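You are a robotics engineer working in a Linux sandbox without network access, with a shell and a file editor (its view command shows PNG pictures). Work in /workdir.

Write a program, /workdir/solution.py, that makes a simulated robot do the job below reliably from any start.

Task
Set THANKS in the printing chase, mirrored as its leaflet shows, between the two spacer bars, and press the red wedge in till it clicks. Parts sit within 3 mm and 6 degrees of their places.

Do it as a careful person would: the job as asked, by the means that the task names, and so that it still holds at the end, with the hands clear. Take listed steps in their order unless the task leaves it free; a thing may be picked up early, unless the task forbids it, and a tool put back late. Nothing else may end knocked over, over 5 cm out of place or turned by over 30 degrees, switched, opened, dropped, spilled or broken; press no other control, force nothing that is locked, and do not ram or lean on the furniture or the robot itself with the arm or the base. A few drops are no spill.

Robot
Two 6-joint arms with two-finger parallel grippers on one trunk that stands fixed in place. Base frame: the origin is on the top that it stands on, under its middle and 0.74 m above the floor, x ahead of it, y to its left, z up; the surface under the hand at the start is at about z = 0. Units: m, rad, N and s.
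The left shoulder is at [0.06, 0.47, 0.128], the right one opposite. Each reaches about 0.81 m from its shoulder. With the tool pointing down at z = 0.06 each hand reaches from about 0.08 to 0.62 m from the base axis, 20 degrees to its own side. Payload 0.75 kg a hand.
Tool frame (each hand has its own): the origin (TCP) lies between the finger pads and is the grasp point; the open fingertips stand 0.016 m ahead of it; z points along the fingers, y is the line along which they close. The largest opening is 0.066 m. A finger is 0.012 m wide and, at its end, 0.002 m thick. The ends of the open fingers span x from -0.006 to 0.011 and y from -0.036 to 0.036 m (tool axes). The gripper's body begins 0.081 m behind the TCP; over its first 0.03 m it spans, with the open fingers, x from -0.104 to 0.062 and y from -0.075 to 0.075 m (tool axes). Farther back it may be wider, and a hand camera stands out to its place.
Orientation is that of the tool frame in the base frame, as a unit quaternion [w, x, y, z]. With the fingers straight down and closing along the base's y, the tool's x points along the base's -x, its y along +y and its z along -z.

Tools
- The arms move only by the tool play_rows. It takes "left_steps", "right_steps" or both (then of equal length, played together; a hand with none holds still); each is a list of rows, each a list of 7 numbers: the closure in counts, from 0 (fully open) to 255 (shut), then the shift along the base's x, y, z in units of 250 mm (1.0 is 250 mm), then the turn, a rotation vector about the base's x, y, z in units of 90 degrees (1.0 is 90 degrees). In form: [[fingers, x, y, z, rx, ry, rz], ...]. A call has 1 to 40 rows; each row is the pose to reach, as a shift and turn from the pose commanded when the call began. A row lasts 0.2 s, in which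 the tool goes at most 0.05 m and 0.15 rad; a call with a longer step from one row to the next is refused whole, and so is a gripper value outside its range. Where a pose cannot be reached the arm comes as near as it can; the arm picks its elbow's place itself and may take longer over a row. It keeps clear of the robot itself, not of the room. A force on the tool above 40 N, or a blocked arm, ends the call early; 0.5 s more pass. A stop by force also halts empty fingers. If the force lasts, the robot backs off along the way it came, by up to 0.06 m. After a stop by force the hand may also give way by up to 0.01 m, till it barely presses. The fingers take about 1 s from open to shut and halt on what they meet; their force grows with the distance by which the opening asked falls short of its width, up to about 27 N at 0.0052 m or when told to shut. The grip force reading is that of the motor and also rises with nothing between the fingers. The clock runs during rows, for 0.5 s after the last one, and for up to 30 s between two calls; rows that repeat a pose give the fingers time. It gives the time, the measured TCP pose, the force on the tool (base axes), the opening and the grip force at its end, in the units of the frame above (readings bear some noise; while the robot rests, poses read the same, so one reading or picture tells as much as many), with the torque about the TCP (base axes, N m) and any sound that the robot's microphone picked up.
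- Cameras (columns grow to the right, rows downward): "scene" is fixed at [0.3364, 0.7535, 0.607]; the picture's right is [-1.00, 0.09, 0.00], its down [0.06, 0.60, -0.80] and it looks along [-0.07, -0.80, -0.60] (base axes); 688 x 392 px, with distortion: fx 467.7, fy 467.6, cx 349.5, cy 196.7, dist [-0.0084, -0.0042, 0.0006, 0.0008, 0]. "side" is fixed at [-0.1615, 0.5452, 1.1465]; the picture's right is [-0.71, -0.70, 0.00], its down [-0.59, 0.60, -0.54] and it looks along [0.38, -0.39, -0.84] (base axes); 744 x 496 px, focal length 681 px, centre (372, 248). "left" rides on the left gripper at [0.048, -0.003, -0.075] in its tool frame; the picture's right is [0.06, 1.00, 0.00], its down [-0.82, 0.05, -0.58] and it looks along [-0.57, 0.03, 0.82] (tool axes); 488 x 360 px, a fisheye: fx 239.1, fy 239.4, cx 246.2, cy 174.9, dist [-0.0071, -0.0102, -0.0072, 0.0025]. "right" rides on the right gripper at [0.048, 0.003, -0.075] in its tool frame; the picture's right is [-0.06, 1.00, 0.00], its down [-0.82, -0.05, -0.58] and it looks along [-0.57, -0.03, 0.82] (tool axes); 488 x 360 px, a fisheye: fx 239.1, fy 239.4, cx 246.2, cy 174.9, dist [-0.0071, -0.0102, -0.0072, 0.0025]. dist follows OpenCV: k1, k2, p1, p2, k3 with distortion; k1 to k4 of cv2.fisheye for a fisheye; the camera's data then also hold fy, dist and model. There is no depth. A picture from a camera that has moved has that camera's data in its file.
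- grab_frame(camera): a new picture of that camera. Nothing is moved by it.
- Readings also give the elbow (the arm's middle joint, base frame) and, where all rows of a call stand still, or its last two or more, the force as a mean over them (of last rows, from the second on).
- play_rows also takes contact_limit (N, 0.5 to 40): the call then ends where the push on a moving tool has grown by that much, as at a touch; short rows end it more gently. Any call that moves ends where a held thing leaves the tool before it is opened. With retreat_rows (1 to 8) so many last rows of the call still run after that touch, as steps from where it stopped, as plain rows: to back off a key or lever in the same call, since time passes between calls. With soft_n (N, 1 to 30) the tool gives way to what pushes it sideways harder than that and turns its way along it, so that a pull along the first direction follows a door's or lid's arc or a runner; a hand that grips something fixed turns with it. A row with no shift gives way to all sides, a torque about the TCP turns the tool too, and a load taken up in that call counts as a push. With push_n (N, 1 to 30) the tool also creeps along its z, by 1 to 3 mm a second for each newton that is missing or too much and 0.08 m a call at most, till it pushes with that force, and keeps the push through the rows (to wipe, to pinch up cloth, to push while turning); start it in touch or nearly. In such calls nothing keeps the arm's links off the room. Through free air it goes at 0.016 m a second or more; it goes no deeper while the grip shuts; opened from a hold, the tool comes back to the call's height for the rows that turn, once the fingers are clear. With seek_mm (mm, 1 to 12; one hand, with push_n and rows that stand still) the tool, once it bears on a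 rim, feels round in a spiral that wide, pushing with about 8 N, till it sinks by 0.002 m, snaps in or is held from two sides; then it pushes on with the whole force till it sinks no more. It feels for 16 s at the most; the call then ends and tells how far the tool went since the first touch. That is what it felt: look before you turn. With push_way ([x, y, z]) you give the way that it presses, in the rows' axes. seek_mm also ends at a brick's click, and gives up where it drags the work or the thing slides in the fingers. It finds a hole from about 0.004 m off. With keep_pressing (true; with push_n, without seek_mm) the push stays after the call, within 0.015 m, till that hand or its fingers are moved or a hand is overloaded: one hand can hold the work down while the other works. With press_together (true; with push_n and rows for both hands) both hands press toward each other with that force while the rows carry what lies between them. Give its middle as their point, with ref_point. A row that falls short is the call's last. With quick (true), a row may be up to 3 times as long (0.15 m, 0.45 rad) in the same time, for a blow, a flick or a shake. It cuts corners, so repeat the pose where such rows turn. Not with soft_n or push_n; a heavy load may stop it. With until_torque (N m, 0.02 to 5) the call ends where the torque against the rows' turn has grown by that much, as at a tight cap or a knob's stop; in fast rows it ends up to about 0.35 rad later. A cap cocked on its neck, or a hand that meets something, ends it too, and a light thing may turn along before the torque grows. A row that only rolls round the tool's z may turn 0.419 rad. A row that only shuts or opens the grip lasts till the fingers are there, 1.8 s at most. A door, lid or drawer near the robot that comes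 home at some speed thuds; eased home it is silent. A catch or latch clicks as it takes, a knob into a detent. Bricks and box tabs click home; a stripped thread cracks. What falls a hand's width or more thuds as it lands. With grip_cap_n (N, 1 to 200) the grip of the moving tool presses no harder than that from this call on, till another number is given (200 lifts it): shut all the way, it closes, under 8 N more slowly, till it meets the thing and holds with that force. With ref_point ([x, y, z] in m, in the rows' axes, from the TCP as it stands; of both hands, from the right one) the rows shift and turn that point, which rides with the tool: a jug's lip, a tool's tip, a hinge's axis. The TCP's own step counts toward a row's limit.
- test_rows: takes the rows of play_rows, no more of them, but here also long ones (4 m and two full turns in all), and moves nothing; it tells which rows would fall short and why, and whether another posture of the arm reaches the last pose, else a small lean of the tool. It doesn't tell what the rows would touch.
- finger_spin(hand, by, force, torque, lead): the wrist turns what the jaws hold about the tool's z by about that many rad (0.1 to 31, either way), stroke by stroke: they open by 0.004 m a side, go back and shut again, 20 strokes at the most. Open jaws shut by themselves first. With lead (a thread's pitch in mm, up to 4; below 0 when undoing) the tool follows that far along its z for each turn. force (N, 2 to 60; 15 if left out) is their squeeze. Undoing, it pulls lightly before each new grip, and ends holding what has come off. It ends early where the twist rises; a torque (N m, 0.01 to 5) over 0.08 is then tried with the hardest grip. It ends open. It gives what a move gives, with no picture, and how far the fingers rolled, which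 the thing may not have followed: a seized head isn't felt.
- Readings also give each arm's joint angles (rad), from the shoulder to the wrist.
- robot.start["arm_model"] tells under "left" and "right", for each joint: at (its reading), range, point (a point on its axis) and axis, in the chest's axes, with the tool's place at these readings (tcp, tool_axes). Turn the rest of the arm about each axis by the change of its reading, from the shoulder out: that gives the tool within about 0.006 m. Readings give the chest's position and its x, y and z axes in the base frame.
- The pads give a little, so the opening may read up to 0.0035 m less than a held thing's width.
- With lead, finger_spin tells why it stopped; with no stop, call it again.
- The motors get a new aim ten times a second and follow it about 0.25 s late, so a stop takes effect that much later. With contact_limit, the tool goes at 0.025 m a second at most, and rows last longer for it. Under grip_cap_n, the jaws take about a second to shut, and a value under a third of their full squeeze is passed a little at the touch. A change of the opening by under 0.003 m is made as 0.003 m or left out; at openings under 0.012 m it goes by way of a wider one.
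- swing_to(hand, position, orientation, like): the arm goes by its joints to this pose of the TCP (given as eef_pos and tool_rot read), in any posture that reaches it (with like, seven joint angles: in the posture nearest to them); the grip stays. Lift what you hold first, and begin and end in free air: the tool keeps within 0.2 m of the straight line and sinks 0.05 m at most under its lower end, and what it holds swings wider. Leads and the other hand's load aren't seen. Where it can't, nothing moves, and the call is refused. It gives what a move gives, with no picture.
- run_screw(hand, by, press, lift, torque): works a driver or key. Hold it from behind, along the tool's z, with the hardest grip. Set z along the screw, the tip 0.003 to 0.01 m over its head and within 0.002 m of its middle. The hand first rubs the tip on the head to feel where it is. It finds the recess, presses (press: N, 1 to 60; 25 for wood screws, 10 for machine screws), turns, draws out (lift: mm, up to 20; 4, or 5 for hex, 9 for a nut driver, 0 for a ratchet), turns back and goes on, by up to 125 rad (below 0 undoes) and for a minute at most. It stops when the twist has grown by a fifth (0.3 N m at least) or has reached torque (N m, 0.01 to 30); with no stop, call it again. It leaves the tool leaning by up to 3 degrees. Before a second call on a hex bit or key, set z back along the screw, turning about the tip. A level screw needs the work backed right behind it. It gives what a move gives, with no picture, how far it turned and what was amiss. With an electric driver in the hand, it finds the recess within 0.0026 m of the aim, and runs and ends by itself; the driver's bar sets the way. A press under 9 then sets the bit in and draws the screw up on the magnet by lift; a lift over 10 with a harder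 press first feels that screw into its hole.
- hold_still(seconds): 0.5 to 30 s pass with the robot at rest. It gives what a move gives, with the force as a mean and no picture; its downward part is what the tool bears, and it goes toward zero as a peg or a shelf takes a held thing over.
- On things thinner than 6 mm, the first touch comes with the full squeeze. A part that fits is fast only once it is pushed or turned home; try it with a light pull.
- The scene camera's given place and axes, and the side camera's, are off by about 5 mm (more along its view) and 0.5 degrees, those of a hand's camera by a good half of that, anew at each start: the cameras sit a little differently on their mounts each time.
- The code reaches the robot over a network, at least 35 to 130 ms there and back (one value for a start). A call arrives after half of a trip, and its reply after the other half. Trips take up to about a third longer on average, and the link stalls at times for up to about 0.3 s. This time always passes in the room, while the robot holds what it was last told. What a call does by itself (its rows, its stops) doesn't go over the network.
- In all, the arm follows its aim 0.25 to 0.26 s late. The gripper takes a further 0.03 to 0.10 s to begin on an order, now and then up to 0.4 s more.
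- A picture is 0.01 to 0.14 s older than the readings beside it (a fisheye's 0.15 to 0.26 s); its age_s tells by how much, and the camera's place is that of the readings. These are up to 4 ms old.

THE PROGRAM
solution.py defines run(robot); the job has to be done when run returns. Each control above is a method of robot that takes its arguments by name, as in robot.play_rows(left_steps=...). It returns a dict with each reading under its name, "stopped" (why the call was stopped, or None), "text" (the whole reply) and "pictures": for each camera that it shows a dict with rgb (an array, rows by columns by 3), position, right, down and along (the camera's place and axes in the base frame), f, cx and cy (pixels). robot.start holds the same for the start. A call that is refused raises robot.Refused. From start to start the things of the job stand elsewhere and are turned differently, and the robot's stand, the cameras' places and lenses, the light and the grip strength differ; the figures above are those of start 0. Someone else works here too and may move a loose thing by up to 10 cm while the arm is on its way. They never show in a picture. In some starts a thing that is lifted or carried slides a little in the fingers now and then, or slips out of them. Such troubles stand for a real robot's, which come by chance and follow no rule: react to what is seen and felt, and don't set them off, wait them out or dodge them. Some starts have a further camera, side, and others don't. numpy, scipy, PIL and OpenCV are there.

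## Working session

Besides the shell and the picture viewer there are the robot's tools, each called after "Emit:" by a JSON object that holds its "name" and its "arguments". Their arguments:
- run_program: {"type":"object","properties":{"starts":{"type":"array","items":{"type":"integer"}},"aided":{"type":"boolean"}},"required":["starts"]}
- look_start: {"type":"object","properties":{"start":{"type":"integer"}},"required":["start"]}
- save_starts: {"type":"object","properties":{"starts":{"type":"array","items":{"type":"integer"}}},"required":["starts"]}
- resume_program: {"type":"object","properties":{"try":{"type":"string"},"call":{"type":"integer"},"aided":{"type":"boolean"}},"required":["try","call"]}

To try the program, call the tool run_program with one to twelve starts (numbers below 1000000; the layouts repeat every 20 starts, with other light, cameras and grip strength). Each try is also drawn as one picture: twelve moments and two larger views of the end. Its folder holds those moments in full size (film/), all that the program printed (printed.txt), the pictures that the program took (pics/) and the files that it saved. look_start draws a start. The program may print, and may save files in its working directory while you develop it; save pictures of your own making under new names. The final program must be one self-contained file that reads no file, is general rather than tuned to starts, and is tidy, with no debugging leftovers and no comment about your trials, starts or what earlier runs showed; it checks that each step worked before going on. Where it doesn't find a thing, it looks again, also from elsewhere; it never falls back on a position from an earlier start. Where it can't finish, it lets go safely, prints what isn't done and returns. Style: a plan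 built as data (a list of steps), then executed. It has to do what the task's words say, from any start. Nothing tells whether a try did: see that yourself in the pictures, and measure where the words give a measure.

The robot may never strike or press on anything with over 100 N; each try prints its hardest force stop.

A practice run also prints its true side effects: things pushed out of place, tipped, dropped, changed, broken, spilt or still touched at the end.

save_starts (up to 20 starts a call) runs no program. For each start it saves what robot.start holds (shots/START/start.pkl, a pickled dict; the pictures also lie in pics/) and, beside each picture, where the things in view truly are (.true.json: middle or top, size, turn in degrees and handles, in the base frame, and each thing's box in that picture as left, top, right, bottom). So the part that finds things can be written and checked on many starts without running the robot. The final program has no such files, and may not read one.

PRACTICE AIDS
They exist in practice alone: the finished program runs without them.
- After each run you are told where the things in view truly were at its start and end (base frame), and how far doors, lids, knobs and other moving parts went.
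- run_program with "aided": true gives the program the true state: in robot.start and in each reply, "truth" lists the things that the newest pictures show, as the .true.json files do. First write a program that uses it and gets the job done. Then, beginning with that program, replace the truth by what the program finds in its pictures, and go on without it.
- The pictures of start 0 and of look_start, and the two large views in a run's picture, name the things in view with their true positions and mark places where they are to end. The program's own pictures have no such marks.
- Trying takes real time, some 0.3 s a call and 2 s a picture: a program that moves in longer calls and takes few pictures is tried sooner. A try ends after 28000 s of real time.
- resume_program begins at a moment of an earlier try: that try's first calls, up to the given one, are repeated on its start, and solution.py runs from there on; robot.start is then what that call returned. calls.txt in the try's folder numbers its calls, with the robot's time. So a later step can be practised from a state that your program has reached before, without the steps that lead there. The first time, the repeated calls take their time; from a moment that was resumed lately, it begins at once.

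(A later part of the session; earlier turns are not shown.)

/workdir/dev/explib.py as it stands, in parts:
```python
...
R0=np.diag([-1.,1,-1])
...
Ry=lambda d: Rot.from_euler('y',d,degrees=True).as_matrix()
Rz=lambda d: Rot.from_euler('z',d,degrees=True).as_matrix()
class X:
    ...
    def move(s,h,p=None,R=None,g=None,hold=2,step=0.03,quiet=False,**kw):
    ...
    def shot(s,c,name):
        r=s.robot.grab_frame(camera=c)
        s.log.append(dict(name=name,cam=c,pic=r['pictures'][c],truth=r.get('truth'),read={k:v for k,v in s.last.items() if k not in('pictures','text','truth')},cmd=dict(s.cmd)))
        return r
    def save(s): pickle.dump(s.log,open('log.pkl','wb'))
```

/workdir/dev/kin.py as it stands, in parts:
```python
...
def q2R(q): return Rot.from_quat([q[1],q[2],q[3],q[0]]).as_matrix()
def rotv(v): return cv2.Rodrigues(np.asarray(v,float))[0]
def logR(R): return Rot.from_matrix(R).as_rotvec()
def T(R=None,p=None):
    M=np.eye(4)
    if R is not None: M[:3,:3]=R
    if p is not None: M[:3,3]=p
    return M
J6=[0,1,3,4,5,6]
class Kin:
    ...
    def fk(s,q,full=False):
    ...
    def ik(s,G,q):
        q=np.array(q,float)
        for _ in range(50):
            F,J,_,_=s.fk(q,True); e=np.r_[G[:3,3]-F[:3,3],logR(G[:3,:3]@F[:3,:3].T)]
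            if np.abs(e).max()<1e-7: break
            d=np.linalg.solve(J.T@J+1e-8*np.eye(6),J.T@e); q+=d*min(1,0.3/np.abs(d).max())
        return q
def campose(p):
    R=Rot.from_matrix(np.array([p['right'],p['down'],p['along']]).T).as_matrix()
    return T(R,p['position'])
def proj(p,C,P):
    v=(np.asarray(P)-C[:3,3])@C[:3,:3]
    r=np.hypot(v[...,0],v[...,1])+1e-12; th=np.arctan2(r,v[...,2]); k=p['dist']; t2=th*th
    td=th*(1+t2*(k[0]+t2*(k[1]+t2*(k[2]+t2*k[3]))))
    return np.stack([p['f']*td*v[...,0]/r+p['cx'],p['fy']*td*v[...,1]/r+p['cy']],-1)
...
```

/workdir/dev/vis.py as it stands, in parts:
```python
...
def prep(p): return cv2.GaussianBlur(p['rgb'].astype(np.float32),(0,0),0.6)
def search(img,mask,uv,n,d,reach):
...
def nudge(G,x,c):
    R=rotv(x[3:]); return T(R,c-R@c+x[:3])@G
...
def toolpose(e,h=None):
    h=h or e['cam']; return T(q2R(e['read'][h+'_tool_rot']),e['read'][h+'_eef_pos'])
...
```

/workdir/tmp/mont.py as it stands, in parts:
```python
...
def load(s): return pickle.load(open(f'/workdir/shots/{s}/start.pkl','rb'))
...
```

```bash
cd /workdir; cat > tmp/k9.py <<'E'
import sys,time; sys.path.insert(0,'dev')
from kin import *
import matplotlib; 
E
cat > tmp/k9.py <<'E'
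import sys,time; sys.path.insert(0,'dev')
from kin import *
L=pickle.load(open('runs/005_start10/log.pkl','rb')); st=pickle.load(open('shots/10/start.pkl','rb')); h='right'; K=Kin(st,h)
rows={}
for n,c,r in L:
    q=np.array(r[h+'_joint angles'])[J6]; qc=K.ik(T(c[1],c[0]),q); ex=[k for k in r if 'allow' not in k and not k.startswith(('right_','time'))]
    if n[0]=='j': rows.setdefault(n,[]).append((qc,q,ex))
    elif n!='rand' or len(rows.setdefault('r',[]))<14:
        if n=='rand': rows['r'].append(1)
        print(n,r['time_s'],((np.array(r[h+'_eef_pos'])-c[0])*1e3).round(1),((q-qc)*1e3).round(0),r[h+'_force'],ex, c[0].round(2) if n=='rand' else '')
for j in range(6):
    R=rows['j%d'%j]; print(j,'cmd',[int(round((a[j]-R[0][0][j])*1e3)) for a,b,e in R]); print('  q  ',[int(round((b[j]-R[0][0][j])*1e3)) for a,b,e in R], 'others std',(np.array([b for a,b,e in R]).std(0)*1e3).round(1),set(sum([e for a,b,e in R],[])))
E
python3 tmp/k9.py
```

```text
start 0.0 [0. 0. 0.] [  2.  17. -27.  -1.  30.  -8.] [-0.4, -0.1, 0.6] [] 
m 3.8 [-2.1 -0.3  6.1] [  2.  -3. -17.   0.  32.  -3.] [-0.6, 0.6, 2.4] [] 
still 4.8 [-2.1 -0.4  5.9] [  2.  -3. -17.   0.  32.  -3.] [0.0, 1.7, 2.6] [] 
still 5.8 [-2.2 -0.5  5.6] [  2.  -3. -15.   0.  32.  -3.] [-0.9, 0.6, 1.6] [] 
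still 6.9 [-2.1 -0.5  5.6] [  2.  -3. -15.   0.  32.  -3.] [0.9, 1.4, 2.1] [] 
still 7.9 [-2.1 -0.6  5.4] [  2.  -3. -15.   0.  32.  -3.] [0.8, -0.1, 2.1] [] 
still 13.5 [-2.2 -0.9  4.6] [  2.  -1. -14.   2.  30.  -5.] [1.2, 2.1, 1.0] [] 
noop 14.4 [-2.2 -0.9  4.4] [  2.  -1. -14.   2.  30.  -5.] [0.1, 0.6, 2.2] [] 
noop 15.4 [-2.2 -1.   4.3] [  2.  -1. -14.   2.  30.  -5.] [0.2, 1.2, 2.3] [] 
noop 16.3 [-2.2 -1.1  4.1] [  2.  -1. -14.   2.  30.  -5.] [-0.9, 0.6, 1.2] [] 
noop 17.3 [-2.4 -1.1  4.1] [  2.  -1. -12.   2.  30.  -5.] [0.0, 0.4, 1.1] [] 
noop 18.2 [-2.4 -1.1  4. ] [  2.  -1. -12.   2.  30.  -5.] [-0.9, 0.7, 0.9] [] 
noop 19.1 [-2.4 -1.2  3.9] [  2.  -1. -12.   2.  30.  -5.] [-0.2, -0.1, 1.4] [] 
noop 20.1 [-2.4 -1.3  3.8] [  2.  -1. -12.   2.  30.  -5.] [-0.4, 0.5, 1.5] [] 
noop 21.0 [-2.4 -1.3  3.7] [  2.  -1. -12.   2.  30.  -5.] [1.1, -0.8, 1.8] [] 
rand 161.9 [ 2.4 28.9  2. ] [  57.   80. -119.  -13.   68.  778.] [4.7, 5.1, -0.6] ['right hand out of reach, approached as far as the arm can'] [ 0.31 -0.22  0.07]
rand 162.6 [ -29.3 -151.2  -37.6] [ -154.  -393.   755.   -12.  -333. -3237.] [1.7, 2.1, -1.4] ['right hand out of reach, approached as far as the arm can'] [ 0.35 -0.04  0.11]
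rand 167.8 [ -27.3 -149.7  -35.9] [ -145.  -401.   727.    16.  -295. -3248.] [4.5, 5.4, -0.3] [] [ 0.3  -0.04  0.13]
rand 170.3 [ -30.3 -146.3  -32.6] [ -421.  -177.   321.    -3.  -112. -3518.] [4.5, 0.1, -0.6] [] [ 0.35 -0.29  0.12]
rand 172.6 [ -31.8 -151.3  -32.6] [ -249.  -295.   541.   -13.  -219. -3329.] [-4.3, -3.5, 0.8] [] [ 0.36 -0.15  0.09]
rand 174.6 [ -22.6 -140.4  -30.3] [ -443.  -380.   377.   -21.    11. -3494.] [2.8, 2.8, 1.2] ['right hand out of reach, approached as far as the arm can'] [ 0.21 -0.27  0.12]
rand 175.3 [-128.5 -213.2  -53.2] [ -318.  -747.   864.   -23.  -107. -2215.] [-1.1, -1.7, 0.5] ['right hand out of reach, approached as far as the arm can'] [ 0.31 -0.19  0.14]
rand 179.7 [-130.  -216.1  -55.4] [ -151.  -683.  1014.    18.  -300. -2083.] [-2.8, -4.7, -0.4] [] [ 0.32 -0.12  0.12]
rand 181.2 [-127.1 -213.5  -52.8] [  157.  -698.   948.    27.  -244. -1778.] [2.3, 3.9, 0.3] [] [ 0.22 -0.1   0.11]
rand 182.6 [-130.1 -215.2  -54.8] [   34.  -717.  1115.    23.  -374. -1894.] [-2.4, -3.1, -2.0] [] [ 0.29 -0.05  0.14]
rand 184.1 [-132.5 -160.3  -45.8] [ -116.  -616.   751.    23.  -114. -2070.] [2.3, 4.5, -0.8] ['right hand out of reach, approached as far as the arm can'] [ 0.3  -0.21  0.11]
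rand 186.7 [-133.  -166.9  -49.4] [  157.  -495.   902.    15.  -368. -1782.] [-1.9, -4.6, -0.1] [] [ 0.27 -0.05  0.09]
rand 188.4 [ -99.6 -153.   -70.7] [  132.  -415.   802.    27.  -366. -2580.] [1.8, 4.6, -0.9] ['right hand out of reach, approached as far as the arm can'] [ 0.22 -0.07  0.13]
rand 190.9 [-107.  -152.4  -68.6] [ -393.  -315.   639.    13.  -289. -3098.] [-4.8, 0.5, 2.3] [] [ 0.36 -0.28  0.09]
0 cmd [0, 4, 8, 12, 16, 20, 16, 12, 8, 4, 0, -4, -8, -12, -16, -20, -24, -28, -24, -20, -16, -12, -8, -4]
  q   [-2, -2, 3, 5, 10, 15, 15, 15, 15, 7, 2, -2, -4, -7, -14, -16, -21, -23, -23, -23, -23, -19, -12, -9] others std [13.3  0.8  1.4  1.7  1.7  1.5] set()
1 cmd [0, 4, 8, 12, 16, 20, 16, 12, 8, 4, 0, -4, -8, -12, -16, -20, -24, -28, -24, -20, -16, -12, -8, -4]
  q   [-1, -1, 2, 7, 7, 18, 18, 18, 18, 18, 18, 18, 16, 6, 2, 2, 0, -5, -5, -7, -7, -7, -7, -7] others std [0.9 9.9 1.2 1.3 3.  0.9] set()
2 cmd [0, 4, 8, 12, 16, 20, 16, 12, 8, 4, 0, -4, -8, -12, -16, -20, -24, -28, -24, -20, -16, -12, -8, -4]
  q   [-11, -9, 0, 2, 5, 10, 10, 7, 5, 2, -4, -5, -7, -11, -25, -25, -30, -32, -32, -32, -28, -25, -18, -18] others std [ 1.   1.1 14.3  1.6  3.2  0. ] set()
3 cmd [0, 4, 8, 12, 16, 20, 16, 12, 8, 4, 0, -4, -8, -12, -16, -20, -24, -28, -24, -20, -16, -12, -8, -4]
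  q   [-1, -1, 6, 12, 17, 17, 17, 17, 13, 13, 3, 3, -1, -1, -11, -11, -20, -20, -20, -20, -14, -9, -9, -4] others std [ 0.   0.   2.3 12.7  2.3  0. ] set()
4 cmd [0, 4, 8, 12, 16, 20, 16, 12, 8, 4, 0, -4, -8, -12, -16, -20, -24, -28, -24, -20, -16, -12, -8, -4]
  q   [24, 33, 33, 42, 38, 40, 40, 42, 40, 28, 28, 29, 28, 14, 14, 14, 0, 0, 0, 5, 12, 17, 17, 24] others std [ 0.   0.5  1.1  1.7 13.6  0. ] set()
5 cmd [0, 4, 8, 12, 16, 20, 16, 12, 8, 4, 0, -4, -8, -12, -16, -20, -24, -28, -24, -20, -16, -12, -8, -4]
  q   [-16, -14, -14, 0, 0, 5, 5, 5, -2, -2, -2, -2, -12, -17, -17, -17, -31, -33, -35, -35, -28, -28, -23, -21] others std [ 0.   0.2  0.   1.6  2.1 13.1] set()
```

```bash
cd /workdir; cat > dev/e4.py <<'E'
def run(robot):
    x=X(robot); h='right'; K=Kin(robot.start,h); L=[]
    x.cmd[h]=(x.cmd[h][0],R0)
    def rec(n,r): L.append((n,x.cmd[h],{k:v for k,v in r.items() if k.startswith(h) or k=='time_s'}))
    rec('start',robot.start)
    x.move('left',[0.25,0.3,0.22],quiet=True)
    rec('m',x.move(h,[0.34,-0.1,0.10],Rz(90)@R0,quiet=True))
    p0=x.cmd[h][0].copy()
    for hold in (0,3):
        for i in range(12): rec('tiny%d'%hold,x.move(h,p0+[0,0,1e-4*(i%2)],quiet=True,hold=hold))
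    for i in range(8): rec('grip',x.move(h,g=40*(i%2),quiet=True,hold=1))
    for kw,n in (({},'ud'),({'contact_limit':30},'udc')):
      for i in range(8):
        rec(n+'u',x.move(h,p0+[0,0,0.02],quiet=True,hold=1)); rec(n+'d',x.move(h,p0,quiet=True,hold=1,step=0.005,**kw))
    for ax in range(3):
        for i in range(24): rec('ramp%d'%ax,x.move(h,x.cmd[h][0]-np.eye(3)[ax]*1e-3,quiet=True,hold=1))
    rng=np.random.default_rng(0)
    for i in range(80):
        p=[rng.uniform(.2,.38),rng.uniform(-.3,-.04),rng.uniform(.07,.14)]
        r=x.move(h,p,Rz(rng.uniform(-85,85))@R0,quiet=True,hold=1); rec('rand',r)
        if r['stopped'] or 'out of reach' in r['text']: break
    pickle.dump(L,open('log.pkl','wb'))
E
cat dev/explib.py dev/kin.py dev/e4.py > solution.py
cat > tmp/k10.py <<'E'
import sys,time; sys.path.insert(0,'dev')
from kin import *
L=pickle.load(open(sys.argv[1]+'/log.pkl','rb')); st=pickle.load(open('shots/10/start.pkl','rb')); h='right'; K=Kin(st,h)
rows={}
for n,c,r in L:
    rows.setdefault(n,[]).append(np.r_[(np.array(r[h+'_eef_pos'])-c[0])*1e3,logR(q2R(r[h+'_tool_rot'])@c[1].T)*1e3,r['time_s']])
for n,a in rows.items():
    a=np.array(a); print(n,len(a),'mean',a.mean(0)[:6].round(1),'std',a.std(0)[:6].round(2))
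    if n[:4] in('ramp','tiny','udd','udcd'):
        for k in range(3): print('    ',' '.join('%.1f'%v for v in a[:,k]))
E
```

```text
(no output)
```

Emit:
{"name": "run_program", "arguments": {"starts": [10]}}

```text
start 10: the program ran to its end; ended at 360 s after 218 calls; force stops 0; side effects: none; picture: runs/006_start10/film.png
truly, at the start (base frame, m): letter s block middle [0.336, 0.276, 0.016], turned -91.0 degrees; letter k block middle [0.265, 0.275, 0.016], turned -86.0 degrees; letter n block middle [0.407, 0.216, 0.016], turned -91.0 degrees; letter a block middle [0.407, 0.277, 0.016], turned -87.0 degrees; letter h block middle [0.336, 0.215, 0.016], turned -86.0 degrees; letter t block middle [0.266, 0.153, 0.016], turned -87.0 degrees; spacer bar middle [0.356, -0.232, 0.012], turned -3.0 degrees; spacer bar middle [0.354, -0.278, 0.012], turned -3.0 degrees; locking wedge middle [0.351, -0.326, 0.021], turned -3.0 degrees; letter r block middle [0.337, 0.154, 0.016], turned -93.0 degrees; printing chase middle [0.34, -0.04, 0.01], turned -90.0 degrees; letter e block middle [0.265, 0.214, 0.016], turned -93.0 degrees; type tray middle [0.336, 0.215, 0.006], turned -89.0 degrees; spacer tray middle [0.353, -0.28, 0.006], turned -93.0 degrees; type leaflet middle [0.594, 0.026, 0.133], turned -87.0 degrees; truffle tray middle [0.607, -0.156, 0.566], turned -90.0 degrees
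truly, at the end (base frame, m): letter s block middle [0.336, 0.276, 0.016], turned -91.0 degrees; letter k block middle [0.265, 0.275, 0.016], turned -86.0 degrees; letter n block middle [0.407, 0.216, 0.016], turned -91.0 degrees; letter a block middle [0.407, 0.277, 0.016], turned -87.0 degrees; letter h block middle [0.336, 0.215, 0.016], turned -86.0 degrees; letter t block middle [0.266, 0.153, 0.016], turned -87.0 degrees; spacer bar middle [0.356, -0.232, 0.012], turned -3.0 degrees; spacer bar middle [0.354, -0.278, 0.012], turned -3.0 degrees; locking wedge middle [0.351, -0.326, 0.021], turned -3.0 degrees; spacer tray middle [0.353, -0.28, 0.006], turned -93.0 degrees; printing chase middle [0.34, -0.04, 0.01], turned -90.0 degrees; letter e block middle [0.265, 0.214, 0.016], turned -93.0 degrees; type tray middle [0.336, 0.215, 0.006], turned -89.0 degrees; letter r block middle [0.337, 0.154, 0.016], turned -93.0 degrees; folded cream t-shirt middle [0.315, -0.501, 0.01], turned -91.0 degrees; folded cream t-shirt middle [0.305, -0.505, 0.031], turned -89.0 degrees
```

```bash
cd /workdir; python3 tmp/k10.py runs/006_start10
```

```text
start 1 mean [  0.   0.   0. -18.  12.   8.] std [0. 0. 0. 0. 0. 0.]
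m 1 mean [-2.8  0.6  6.1 -1.4  9.9  5.7] std [0. 0. 0. 0. 0. 0.]
tiny0 12 mean [-2.7 -0.   4.9 -3.4 11.   5.7] std [0.12 0.3  0.63 0.91 1.02 0.  ]
     -2.8 -2.8 -2.8 -2.5 -2.4 -2.7 -2.7 -2.7 -2.7 -2.7 -2.6 -2.6
     0.5 0.4 0.3 0.1 0.1 -0.1 -0.2 -0.3 -0.4 -0.4 -0.2 -0.3
     5.9 5.7 5.6 5.5 5.1 5.0 4.9 4.7 4.7 4.5 4.0 3.8
tiny3 12 mean [-2.7 -1.   2.9 -7.4 14.5  5.7] std [0.04 0.35 0.45 1.54 1.17 0.  ]
     -2.6 -2.6 -2.7 -2.7 -2.7 -2.7 -2.7 -2.7 -2.7 -2.7 -2.7 -2.7
     -0.4 -0.6 -0.7 -0.8 -0.9 -1.0 -1.2 -1.2 -1.3 -1.4 -1.5 -1.5
     3.7 3.4 3.5 3.2 3.2 2.9 2.9 2.7 2.6 2.4 2.4 2.3
grip 8 mean [ -2.5  -2.6   2.2 -14.3  15.7   5.7] std [0.4  0.59 0.06 3.04 2.17 0.  ]
udu 8 mean [ -2.8  -3.5  -6.2 -28.8  26.    5.7] std [0.36 0.42 0.9  1.57 1.57 0.  ]
udd 8 mean [-0.9 -1.1  4.8 -9.5 11.3  5.7] std [0.3  0.44 0.74 1.54 0.71 0.  ]
     -0.7 -0.7 -0.8 -0.7 -1.1 -1.1 -1.6 -0.8
     -0.6 -0.8 -1.0 -0.7 -1.5 -1.2 -2.0 -0.9
     5.3 5.2 4.8 5.5 4.2 5.1 3.2 5.5
udcu 8 mean [ -2.8  -3.6  -6.7 -28.6  25.5   5.7] std [0.3  0.44 0.74 1.97 2.   0.  ]
udcd 8 mean [-1.  -1.2  4.8 -9.   9.4  5.7] std [0.19 0.2  0.37 0.68 0.98 0.  ]
     -1.3 -1.0 -0.8 -1.1 -0.8 -0.9 -1.3 -1.0
     -1.6 -1.3 -0.9 -1.2 -1.1 -1.0 -1.3 -1.2
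     4.6 4.9 5.5 4.3 5.0 4.4 4.5 4.9
ramp0 24 mean [  0.5  -2.6  -2.8 -22.6  19.3   5.7] std [0.39 0.51 2.85 4.94 3.39 0.  ]
     -0.2 0.4 -0.3 0.5 0.2 0.9 0.8 0.5 0.0 0.8 0.4 1.3 0.2 0.8 0.8 0.4 0.7 0.4 0.0 0.3 0.9 0.6 0.2 1.1
     -1.3 -1.7 -2.9 -2.8 -2.3 -2.3 -2.4 -2.5 -2.6 -2.5 -2.6 -2.7 -2.9 -2.7 -2.9 -2.0 -2.7 -2.4 -2.8 -3.1 -3.2 -3.9 -3.1 -3.1
     4.5 3.0 1.0 1.0 0.5 0.3 -1.0 -2.3 -3.5 -3.5 -4.7 -4.6 -5.0 -5.0 -5.0 -5.2 -5.1 -4.2 -4.0 -4.8 -4.8 -4.5 -4.7 -4.6
ramp1 24 mean [ -2.4  -0.8  -4.1 -26.5  21.1   5.7] std [1.07 0.98 0.42 0.84 0.39 0.  ]
     0.7 -0.2 -0.6 -1.4 -1.6 -2.1 -2.2 -2.8 -3.6 -3.2 -3.3 -3.0 -2.8 -2.6 -2.7 -2.8 -2.8 -2.8 -2.7 -2.9 -2.9 -3.1 -3.6 -3.6
     -2.8 -2.8 -2.4 -2.6 -1.9 -1.9 -1.0 -0.7 -0.6 -0.6 -0.3 -0.2 -0.4 -0.5 -0.4 0.0 0.0 -0.1 0.3 -0.4 0.1 -0.8 -0.5 0.4
     -4.5 -4.6 -4.4 -3.7 -4.0 -4.5 -4.4 -4.8 -4.2 -4.3 -4.5 -4.5 -4.4 -4.2 -3.9 -3.7 -3.5 -4.1 -3.3 -3.6 -3.2 -4.1 -3.8 -3.8
ramp2 24 mean [ -2.3  -0.5   2.7 -14.9  12.5   5.7] std [0.52 0.41 3.05 5.37 4.08 0.  ]
     -3.3 -3.3 -2.9 -3.0 -2.8 -2.8 -2.5 -2.9 -2.6 -2.7 -2.3 -2.3 -1.9 -2.3 -2.0 -2.2 -2.2 -1.9 -1.9 -1.7 -1.7 -1.9 -1.6 -1.5
     0.5 0.4 0.2 -0.1 -0.1 -0.2 -0.1 -0.6 -0.3 -0.7 -0.7 -0.8 -0.5 -1.1 -0.7 -0.9 -1.0 -0.7 -0.8 -0.5 -0.6 -0.7 -0.5 -0.6
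     -3.1 -2.1 -1.6 -1.3 -0.3 -0.3 0.7 0.3 1.2 1.3 2.2 3.2 3.8 3.6 4.4 4.0 4.9 4.7 5.6 6.4 6.6 7.1 6.3 6.6
rand 80 mean [ -1.8  -2.5   1.8 -16.3  13.    8.1] std [1.76 2.06 2.42 5.14 4.6  7.23]
```

```bash
cd /workdir; cat > tmp/k11.py <<'E'
import sys,time; sys.path.insert(0,'dev')
from kin import *
from scipy.optimize import least_squares
L=pickle.load(open('runs/006_start10/log.pkl','rb')); st=pickle.load(open('shots/10/start.pkl','rb')); h='right'; K=Kin(st,h)
def torque(q):
    G,J,P,A=K.fk(q,True); ms=[((P[1]+P[2])/2,0.8,1),((P[2]+P[4])/2,0.7,3),(P[4]+0.08*G[:3,2],0.9,5)]
    return np.array([sum(m*9.81*np.cross(c-P[j],[0,0,-1])@A[j] for c,m,k in ms if k>=j) for j in range(6)])
D=[];prev=None
for n,c,r in L:
    qj=np.array(r[h+'_joint angles'])[J6]; G=T(q2R(r[h+'_tool_rot']),r[h+'_eef_pos']); q=K.ik(G,qj); u=K.ik(T(c[1],c[0]),q)
    if n=='rand':
        a=T(Rot.from_rotvec(-0.1*logR(c[1]@prev[1].T)).as_matrix()@c[1],c[0]-0.1*(c[0]-prev[0])); du=u-K.ik(a,u)
        J=K.fk(u,True)[1]; D.append((q-u,du,np.linalg.inv(J),torque(q),c[1],q,qj,J))
    prev=c
print('q-qj',np.mean([d[5]-d[6] for d in D],0)*1e3,np.std([d[5]-d[6] for d in D],0)*1e3)
def res(x,cart=False):
    r=[]
    for e,du,Ji,tq,R,q,_,J in D:
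        s=np.clip(du*10/0.03,-1,1)
        m=Ji@np.r_[x[:3],R@x[3:6]]+x[6:12]*tq-(x[12:18]+x[24:30]*np.abs(tq))*s+x[18:24]
        r.append(J@(e-m) if cart else e-m)
    return np.array(r)
for name,pr in (('noconst',np.r_[[.02]*6,[.05]*6,[.02]*6,[1e-6]*6,[1e-6]*6]),('const',np.r_[[.02]*6,[.05]*6,[.02]*6,[.03]*6,[1e-6]*6]),('load',np.r_[[.02]*6,[.05]*6,[.02]*6,[.03]*6,[1e-2]*6])):
    s=least_squares(lambda x:np.r_[res(x).ravel()/0.003,x/pr],np.zeros(30),x_scale=pr,loss='soft_l1')
    print(name,'\n',(s.x.reshape(5,6)*1e3).round(1),'\n rms',(res(s.x).std(0)*1e3).round(1),(res(s.x,True).std(0)*1e3).round(2))
print(np.mean([d[3] for d in D],0),np.std([d[3] for d in D],0))
E
python3 tmp/k11.py
```

```text
q-qj [-0.1211 -0.4352  0.7802  0.2633 -0.3763  0.1805] [0.6921 0.8614 1.1512 0.9496 1.2522 1.1603]
noconst 
 [[ -0.4  -0.2   9.7  -2.5  -2.6  -9.4]
 [  0.    2.7   2.4 -49.7 -19.8   0. ]
 [  3.9   9.9   7.1  -1.8   1.    6. ]
 [ -0.    0.    0.    0.   -0.   -0. ]
 [  0.    0.   -0.    0.   -0.    0. ]] 
 rms [2.6 4.4 4.6 1.8 3.8 3.3] [0.81 0.8  1.68 3.63 3.28 2.55]
const 
 [[ -0.6  -0.3  10.1  -2.4  -2.7  -3. ]
 [ -0.    2.4  -3.7 -47.7 -26.2   0. ]
 [  3.9   9.8   7.4  -5.7   0.9   6. ]
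 [ -0.4   2.5  21.4   0.4  -1.2  -6.8]
 [ -0.    0.   -0.    0.   -0.    0. ]] 
 rms [2.6 4.3 4.6 1.8 3.8 3.3] [0.79 0.81 1.66 3.63 3.26 2.55]
load 
 [[ -0.3  -0.1  10.9  -2.4  -2.6  -2.9]
 [  0.    1.9  -1.6 -52.3 -27.    0. ]
 [  3.8   0.3  12.6  -5.1   0.9   5.9]
 [ -0.1   6.3  17.2   0.3  -4.4  -6.5]
 [ -0.    1.7  -1.5   0.   -0.6   0. ]] 
 rms [2.6 3.9 4.6 1.8 3.8 3.3] [0.79 0.81 1.42 3.36 2.99 2.57]
[ 0.      5.6283  3.4517 -0.0004 -0.0149  0.    ] [0.     1.0616 0.1046 0.0021 0.0035 0.    ]
```

```bash
cd /workdir; cat >> tmp/k11.py <<'E'
print('--- stiffness')
X=[];Y=[]
for n,c,r in L[1:]:
    qj=np.array(r[h+'_joint angles'])[J6]; G=T(q2R(r[h+'_tool_rot']),r[h+'_eef_pos']); q=K.ik(G,qj); u=K.ik(T(c[1],c[0]+[0,0,0.01]),q)
    J=K.fk(q,True)[1]; tau=J.T@np.r_[r[h+'_force'],r[h+'_torque']]
    X.append(np.c_[q-u,torque(q),np.ones(6)]); Y.append(tau)
X=np.array(X);Y=np.array(Y)
for j in range(6):
    cols=[0,1,2] if j in(1,2) else [0,2]
    a=np.linalg.lstsq(X[:,j][:,cols],Y[:,j],rcond=None)[0]; b=np.linalg.lstsq(np.c_[Y[:,j],X[:,j][:,cols[1:]]],X[:,j,0],rcond=None)[0]
    print(j,a,1/b[0],'tau std',Y[:,j].std(),'pct',np.percentile(Y[:,j],[5,95]),'res',(Y[:,j]-X[:,j][:,cols]@a).std())
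E
python3 tmp/k11.py | sed -n '/stiff/,$p'
```

```text
--- stiffness
0 [28.0663  0.0385] 143.6056828801149 tau std 0.249734513961762 pct [-0.3749  0.4122] res 0.22400505185658887
1 [15.813  -0.0605  0.115 ] 273.1175761025753 tau std 0.6520760291633056 pct [-1.0298  1.264 ] res 0.6310588702001515
2 [171.7681   3.2941 -13.73  ] 249.7692573993353 tau std 1.6650140038834798 pct [-2.4515  2.4024] res 0.8614565259726452
3 [3.6414 0.0263] 526.6964471255569 tau std 0.1323544328764683 pct [-0.1944  0.2402] res 0.1318961113818005
4 [-114.8828   -0.6045] -677.817435491147 tau std 1.0648559562150306 pct [-1.7874  1.425 ] res 0.97042839118032
5 [12.525   0.1069] 20.065305124520055 tau std 0.07291130314784554 pct [-0.1006  0.1104] res 0.04469578072913922
```

```bash
cd /workdir; cat > dev/e5.py <<'E'
def run(robot):
    x=X(robot); tr=robot.start['truth']
    for h in x.cmd: x.cmd[h]=(x.cmd[h][0]+[0,0,0.01],R0)
    cy=[t for t in tr if 'chase' in t['name']][0]['centre'][1]
    def mv(*a,**k):
        r=x.move(*a,quiet=True,hold=1,**k)
        if r['stopped'] or 'out of reach' in r['text']: x.save(); raise SystemExit('stop '+str(a))
    mv('right',[0.25,-0.33,0.22])
    for p,yaw in [((0.33,0.04,0.12),0),((0.33,0.04,0.1),-90),((0.33,0.1,0.07),-90)]:
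        mv('left',p,Rz(yaw)@R0); x.shot('left','chase')
    for yaw in (-90,-170):
        for t in tr:
            if 'letter' in t['name']:
                R=Rz(yaw)@R0; p=np.array(t['centre'])-R[:,0]*0.02; p[2]=0.06
                mv('left',p,R); x.shot('left',t['name'].split()[1])
    mv('left',[0.25,0.33,0.22],Rz(-90)@R0)
    for p,yaw in [((0.33,-0.08,0.12),0),((0.33,-0.1,0.1),90),((0.33,-0.15,0.07),90)]:
        mv('right',p,Rz(yaw)@R0); x.shot('right','chase')
    w=np.array([t for t in tr if 'wedge' in t['name']][0]['centre'])
    for yaw in (180,135,90,45,0,-45,-90):
        for d,tilt in ((-0.01,0),(0.0,-25)):
            R=Rz(yaw)@Ry(tilt)@R0; p=w+Rz(yaw)@[-d,0,0]; p[2]=0.07
            if tilt: p=w+Rz(yaw)@[-0.035,0,0]; p[2]=0.06
            mv('right',p,R); x.shot('right','wedge')
    x.save()
E
cat dev/explib.py dev/kin.py dev/e5.py > solution.py
```

```text
(no output)
```

Emit:
{"name": "run_program", "arguments": {"starts": [10,8], "aided": true}}

```text
start 10: the program ran to its end; ended at 77 s after 74 calls; force stops 0; side effects: none; picture: runs/007_start10/film.png
truly, at the start (base frame, m): letter s block middle [0.336, 0.276, 0.016], turned -91.0 degrees; letter k block middle [0.265, 0.275, 0.016], turned -86.0 degrees; letter n block middle [0.407, 0.216, 0.016], turned -91.0 degrees; letter a block middle [0.407, 0.277, 0.016], turned -87.0 degrees; letter h block middle [0.336, 0.215, 0.016], turned -86.0 degrees; letter t block middle [0.266, 0.153, 0.016], turned -87.0 degrees; spacer bar middle [0.356, -0.232, 0.012], turned -3.0 degrees; spacer bar middle [0.354, -0.278, 0.012], turned -3.0 degrees; locking wedge middle [0.351, -0.326, 0.021], turned -3.0 degrees; letter r block middle [0.337, 0.154, 0.016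], turned -93.0 degrees; printing chase middle [0.34, -0.04, 0.01], turned -90.0 degrees; letter e block middle [0.265, 0.214, 0.016], turned -93.0 degrees; type tray middle [0.336, 0.215, 0.006], turned -89.0 degrees; spacer tray middle [0.353, -0.28, 0.006], turned -93.0 degrees; type leaflet middle [0.594, 0.026, 0.133], turned -87.0 degrees; truffle tray middle [0.607, -0.156, 0.566], turned -90.0 degrees
truly, at the end (base frame, m): letter s block middle [0.336, 0.276, 0.016], turned -91.0 degrees; letter k block middle [0.265, 0.275, 0.016], turned -86.0 degrees; letter n block middle [0.408, 0.225, 0.016], turned -98.0 degrees; letter a block middle [0.407, 0.277, 0.016], turned -87.0 degrees; letter h block middle [0.336, 0.215, 0.016], turned -86.0 degrees; letter t block middle [0.266, 0.153, 0.016], turned -87.0 degrees; spacer bar middle [0.356, -0.232, 0.012], turned -3.0 degrees; spacer bar middle [0.354, -0.278, 0.012], turned -3.0 degrees; locking wedge middle [0.351, -0.326, 0.021], turned -3.0 degrees; spacer tray middle [0.353, -0.28, 0.006], turned -93.0 degrees; folded cream t-shirt middle [0.315, -0.501, 0.01], turned -91.0 degrees; folded cream t-shirt middle [0.305, -0.505, 0.031], turned -89.0 degrees; letter e block middle [0.265, 0.214, 0.016], turned -93.0 degrees; type tray middle [0.336, 0.215, 0.006], turned -89.0 degrees; printing chase middle [0.34, -0.04, 0.01], turned -90.0 degrees; letter r block middle [0.337, 0.154, 0.016], turned -93.0 degrees

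start 8: the program ran to its end; ended at 76 s after 74 calls; force stops 0; side effects: none; picture: runs/007_start8/film.png
truly, at the start (base frame, m): letter s block middle [0.291, 0.215, 0.016], turned -13.0 degrees; letter k block middle [0.415, 0.103, 0.016], turned 9.0 degrees; letter n block middle [0.405, 0.161, 0.016], turned -91.0 degrees; letter a block middle [0.399, 0.236, 0.016], turned -116.0 degrees; letter h block middle [0.334, 0.16, 0.016], turned -86.0 degrees; letter t block middle [0.264, 0.098, 0.016], turned -87.0 degrees; spacer bar middle [0.344, -0.271, 0.012], turned -2.0 degrees; spacer bar middle [0.342, -0.317, 0.012], turned -2.0 degrees; locking wedge middle [0.354, -0.379, 0.014], turned 178.0 degrees; letter r block middle [0.335, 0.099, 0.016], turned -93.0 degrees; letter e block middle [0.263, 0.159, 0.016], turned -93.0 degrees; type tray middle [0.334, 0.16, 0.006], turned -89.0 degrees; spacer tray middle [0.342, -0.319, 0.006], turned -92.0 degrees; printing chase middle [0.34, -0.09, 0.01], turned -90.0 degrees; type leaflet middle [0.592, -0.017, 0.133], turned -95.0 degrees; folded cream t-shirt middle [0.305, -0.555, 0.031], turned -89.0 degrees
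truly, at the end (base frame, m): letter s block middle [0.291, 0.215, 0.016], turned -13.0 degrees; letter k block middle [0.415, 0.103, 0.016], turned 9.0 degrees; letter n block middle [0.405, 0.161, 0.016], turned -91.0 degrees; letter a block middle [0.399, 0.236, 0.016], turned -116.0 degrees; letter h block middle [0.334, 0.16, 0.016], turned -86.0 degrees; letter t block middle [0.264, 0.098, 0.016], turned -87.0 degrees; spacer bar middle [0.344, -0.271, 0.012], turned -2.0 degrees; spacer bar middle [0.342, -0.317, 0.012], turned -2.0 degrees; locking wedge middle [0.354, -0.379, 0.014], turned 178.0 degrees; spacer tray middle [0.342, -0.319, 0.006], turned -92.0 degrees; folded cream t-shirt middle [0.315, -0.551, 0.01], turned -91.0 degrees; folded cream t-shirt middle [0.305, -0.555, 0.031], turned -89.0 degrees; printing chase middle [0.34, -0.09, 0.01], turned -90.0 degrees; letter e block middle [0.263, 0.159, 0.016], turned -93.0 degrees; type tray middle [0.334, 0.16, 0.006], turned -89.0 degrees; letter r block middle [0.335, 0.099, 0.016], turned -93.0 degrees
```

```bash
cd /workdir; cat > tmp/v3.py <<'E'
import pickle,cv2,numpy as np,sys
ims=[]
for run,idx in (('007_start10',[23,25,27,29,31,35]),('007_start8',[22,23,26,27,31,35])):
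    log=pickle.load(open(f'runs/{run}/log.pkl','rb'))
    for i in idx:
        im=log[i]['pic']['rgb']; f=im.astype(int); m=(f[...,0]-f[...,1]>70)&(f[...,0]-f[...,2]>70)&(f[...,1]<0.45*f[...,0])
        n,l,s,c=cv2.connectedComponentsWithStats(m.astype(np.uint8)); k=1+s[1:,4].argmax(); u,v=c[k]
        im=cv2.getRectSubPix(im,(200,160),(float(u),float(v)))
        im=cv2.resize(im[:,:,::-1],None,fx=2.4,fy=2.4,interpolation=cv2.INTER_CUBIC); cv2.putText(im,str(i),(5,25),0,0.8,(0,255,255),2); ims.append(im)
cv2.imwrite('/workdir/tmp/a.png',np.vstack([np.hstack(ims[i:i+4]) for i in range(0,len(ims),4)]))
E
python3 tmp/v3.py
```

```text
(no output)
```

View /workdir/tmp/a.png

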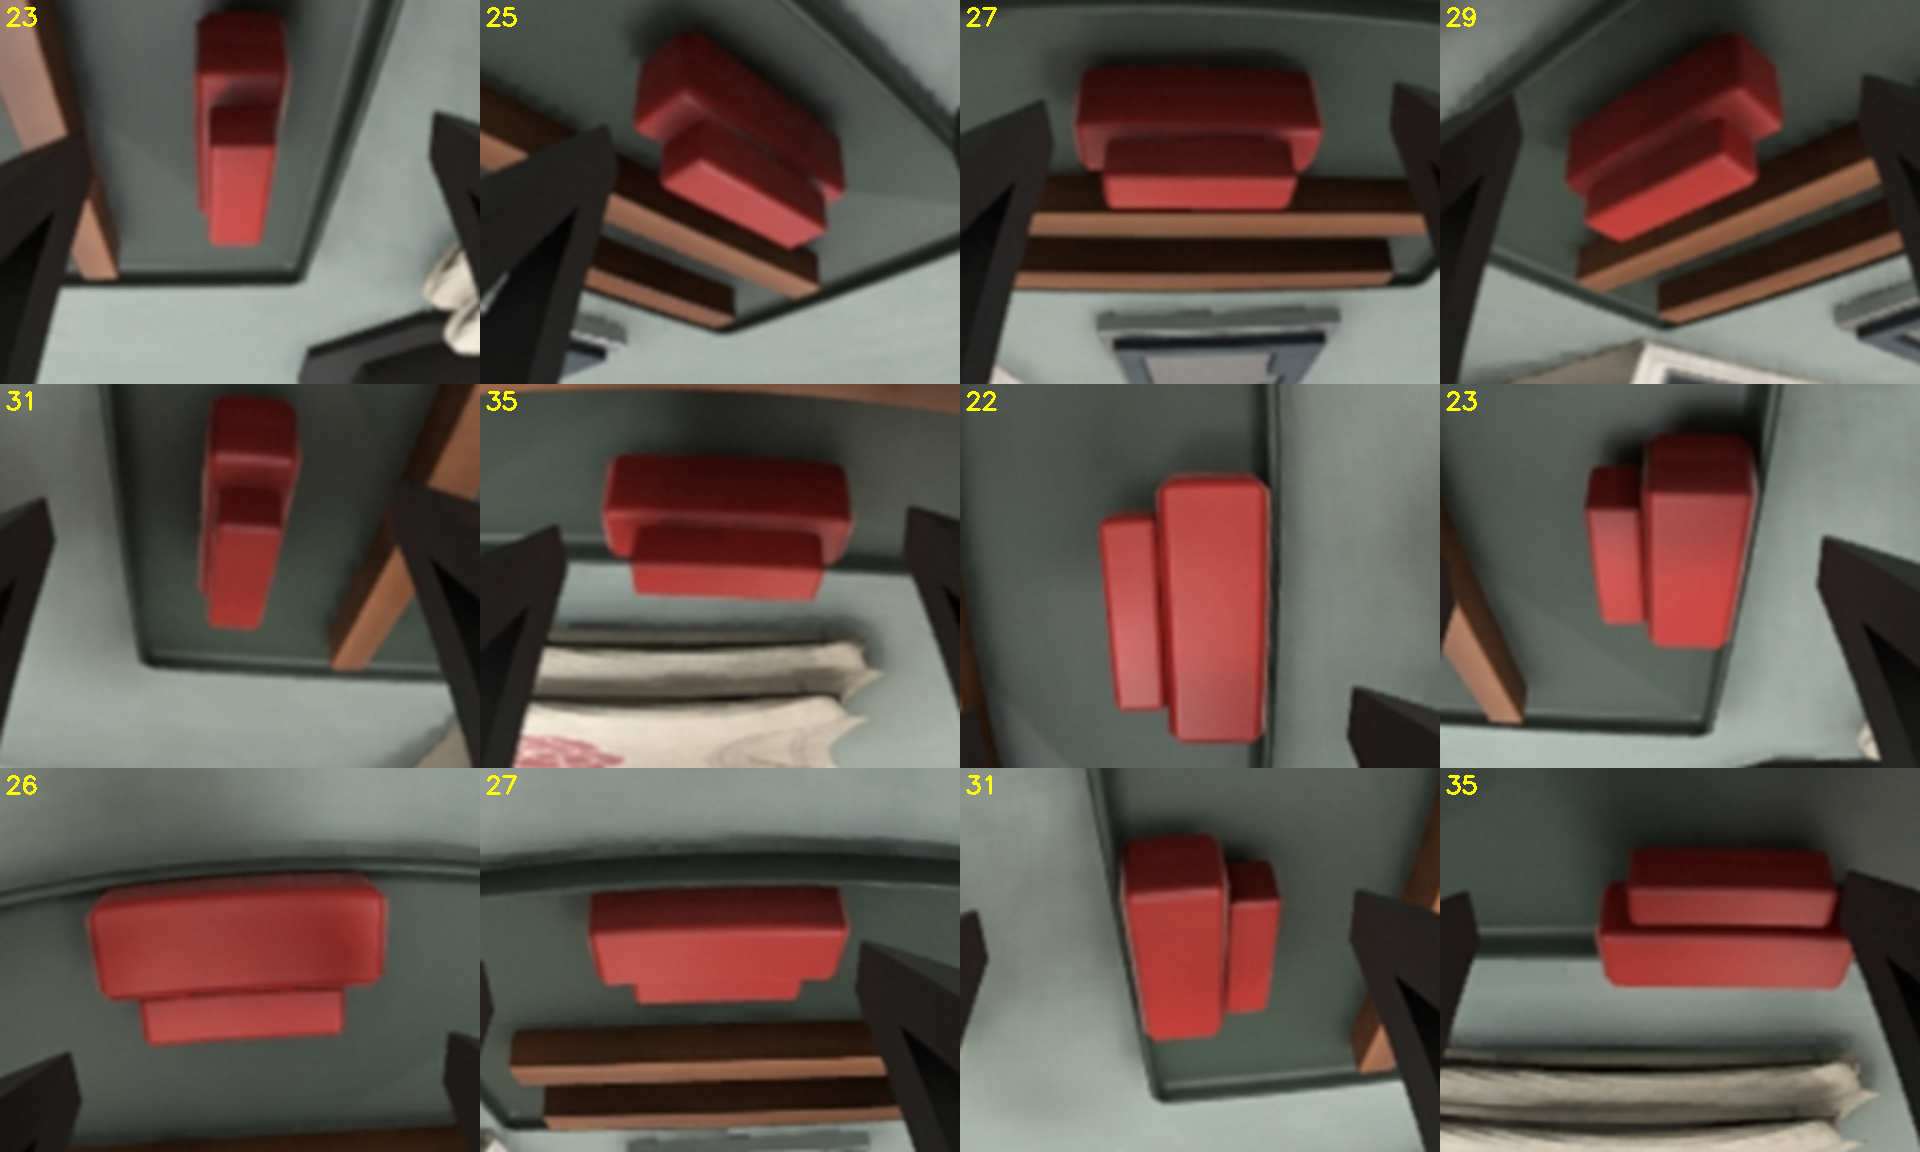

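```bash
cd /workdir; cat > tmp/f1.py <<'E'
import sys,time; sys.path.insert(0,'dev')
from vis import *
from scipy.optimize import least_squares
views=[]; groups={}
def add(key,p,G,w):
    E=np.linalg.inv(G)@campose(p); g=groups.setdefault(key,dict(E=E,x=np.zeros(6),k=len(groups))); views.append((g,p,prep(p),w))
for s in range(20):
    st=pickle.load(open(f'shots/{s}/start.pkl','rb'))
    for h in('left','right'): add((s,h),st['pictures'][h],T(q2R(st[h+'_tool_rot']),st[h+'_eef_pos']),st[h+'_width'])
for s in (10,5):
    log=pickle.load(open(f'runs/004_start{s}/log.pkl','rb'))
    for e in log:
        if e['name']=='fing' and e['read'][e['cam']+'_width']>0.01: add((s,e['cam']),e['pic'],toolpose(e),e['read'][e['cam']+'_width'])
# params mm: A(x,y,z) B(x,y,z) C(x,y) at z=-10 ; A2(x,y) at z=14; D(x,y) at z=-20
v=np.array([6,0,16,-3,0,16,-13,2, 6.5,3,15,16.])
def lines(v): return [(v[0:3],v[3:6],(0.2,0.8),6),(v[3:6],np.r_[v[6:8],-10],(0.1,1),16),(np.r_[v[10:12],-20],np.r_[v[8:10],14],(0,1),22)]
def pts(v,w):
    P=[];D=[];S=[]
    for sg in(-1,1):
        for a,b,r,n in lines(v):
            t=np.linspace(*r,n)[:,None]; P.append(((a+(b-a)*t)*1e-3+[0,w/2,0])*[1,sg,1]); D.append(np.tile((b-a)*[1,sg,1],(n,1))); S+=[sg]*n
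    return np.vstack(P),np.vstack(D),np.array(S)
EE=lambda g,x:T(rotv(x[3:]),x[:3])@g['E'] if False else nudge(g['E'],x,g['E'][:3,3])
for reach in (16,16,10,6,3,3):
    M=[]
    for g,p,img,w in views:
        P,D,S=pts(v,w); E=EE(g,g['x']); uv=proj(p,E,P); tn=proj(p,E,P+1e-6*D)-uv; n=tn[:,::-1]*[1,-1]/np.linalg.norm(tn,axis=1)[:,None]*-S[:,None]
        lg=40*np.log(img+15)
        off,gr=search(img if reach<5 else lg,np.zeros(img.shape[:2],bool),uv,n,np.tile([.577]*3,(len(n),1)),reach)
        M.append((uv+off[:,None]*n,n,np.clip(gr/15,0,1)))
    pr=np.array([.003]*3+[.005]*3)
    def rv(k,v,x):
        g,p,img,w=views[k]; return ((proj(p,EE(g,x),pts(v,w)[0])-M[k][0])*M[k][1]).sum(1)
    for it in range(4):
        N=12+6*len(groups); H=np.zeros((N,N)); b=np.zeros(N); H[:12,:12]+=np.eye(12)*1e-2; rr=[]
        for g in groups.values():
            i=np.arange(6)+12+6*g['k']; H[i,i]+=1/pr**2; b[i]+=g['x']/pr**2
        for k,(g,p,img,w) in enumerate(views):
            r=rv(k,v,g['x']); J=np.c_[np.array([(rv(k,v+.01*e,g['x'])-r)/.01 for e in np.eye(12)]).T,np.array([(rv(k,v,g['x']+1e-6*e)-r)/1e-6 for e in np.eye(6)]).T]
            ww=M[k][2]/(1+(r/max(.5,reach/4/(1+it)))**2); i=np.r_[np.arange(12),np.arange(6)+12+6*g['k']]; H[np.ix_(i,i)]+=J.T@(J*ww[:,None]); b[i]+=J.T@(ww*r); rr.append(np.median(np.abs(r)))
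        H[2,2]+=1;H[5,5]+=1;H[2,5]-=1;H[5,2]-=1; b[2]+=v[2]-v[5]; b[5]-=v[2]-v[5]
        d=-np.linalg.solve(H,b); v+=d[:12]
        for g in groups.values(): g['x']+=d[12+6*g['k']:18+6*g['k']]
    print(v.round(2),np.round(np.percentile(rr,[50,90,100]),2))
X=np.array([g['x'] for g in groups.values()]); print(X.mean(0)*1e3,X.std(0)*1e3)
for k in((10,'left'),(10,'right'),(5,'left'),(5,'right')): print(k,(groups[k]['x']*1e3).round(1))
print(np.round(rr,2))
E
time python3 tmp/f1.py
```

```text
[ -4.23   0.21  16.82  -1.6    0.51  16.79 -11.11   3.05   9.12   2.43  15.74  17.87] [0.14 1.51 2.22]
[-35.82   0.23  21.52   0.2   -0.05  21.05 -10.58   2.79   9.39   1.93  15.8   18.14] [0.15 0.24 0.41]
[-34.4   -0.34  19.94  -0.2    0.1   19.82 -10.56   2.77   9.27   2.07  15.87  17.66] [0.16 0.22 0.34]
[-34.24  -0.57  19.03  -0.45   0.12  18.96 -10.57   2.79   9.29   2.01  15.84  17.74] [0.16 0.23 0.31]
[-34.29  -0.54  18.42  -0.51  -0.12  18.36 -10.59   2.62   9.23   2.74  15.97  17.71] [0.09 0.12 0.18]
[-34.3   -0.45  18.27  -0.54  -0.11  18.22 -10.56   2.62   9.21   2.78  15.94  17.75] [0.12 0.16 0.2 ]
[-0.      0.1843  0.0041 -0.4515  0.0009  0.4227] [2.7963 1.5809 3.6435 1.6232 1.5668 2.6811]
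(10, 'left') [-6.2  1.2  3.7 -2.5  3.2 -4.1]
(10, 'right') [ 4.  -1.1 -4.9  2.2 -1.2 -0.1]
(5, 'left') [ 0.8 -0.  -1.2  1.3 -1.3 -1.2]
(5, 'right') [-0.5  1.5 -2.1  3.3  1.7 -2.3]
[0.12 0.12 0.12 0.11 0.1  0.11 0.11 0.13 0.12 0.12 0.13 0.14 0.12 0.1  0.11 0.1  0.14 0.07 0.16 0.1  0.17 0.18 0.09 0.11 0.16 0.12 0.13 0.13 0.15 0.12 0.12 0.12 0.18
 0.16 0.12 0.11 0.13 0.11 0.13 0.09 0.13 0.14 0.12 0.13 0.18 0.14 0.12 0.13 0.12 0.2  0.12 0.12 0.13 0.15 0.15 0.12 0.12 0.14 0.13 0.14]
real	0m5.324s
user	0m5.193s
sys	0m0.300s
```

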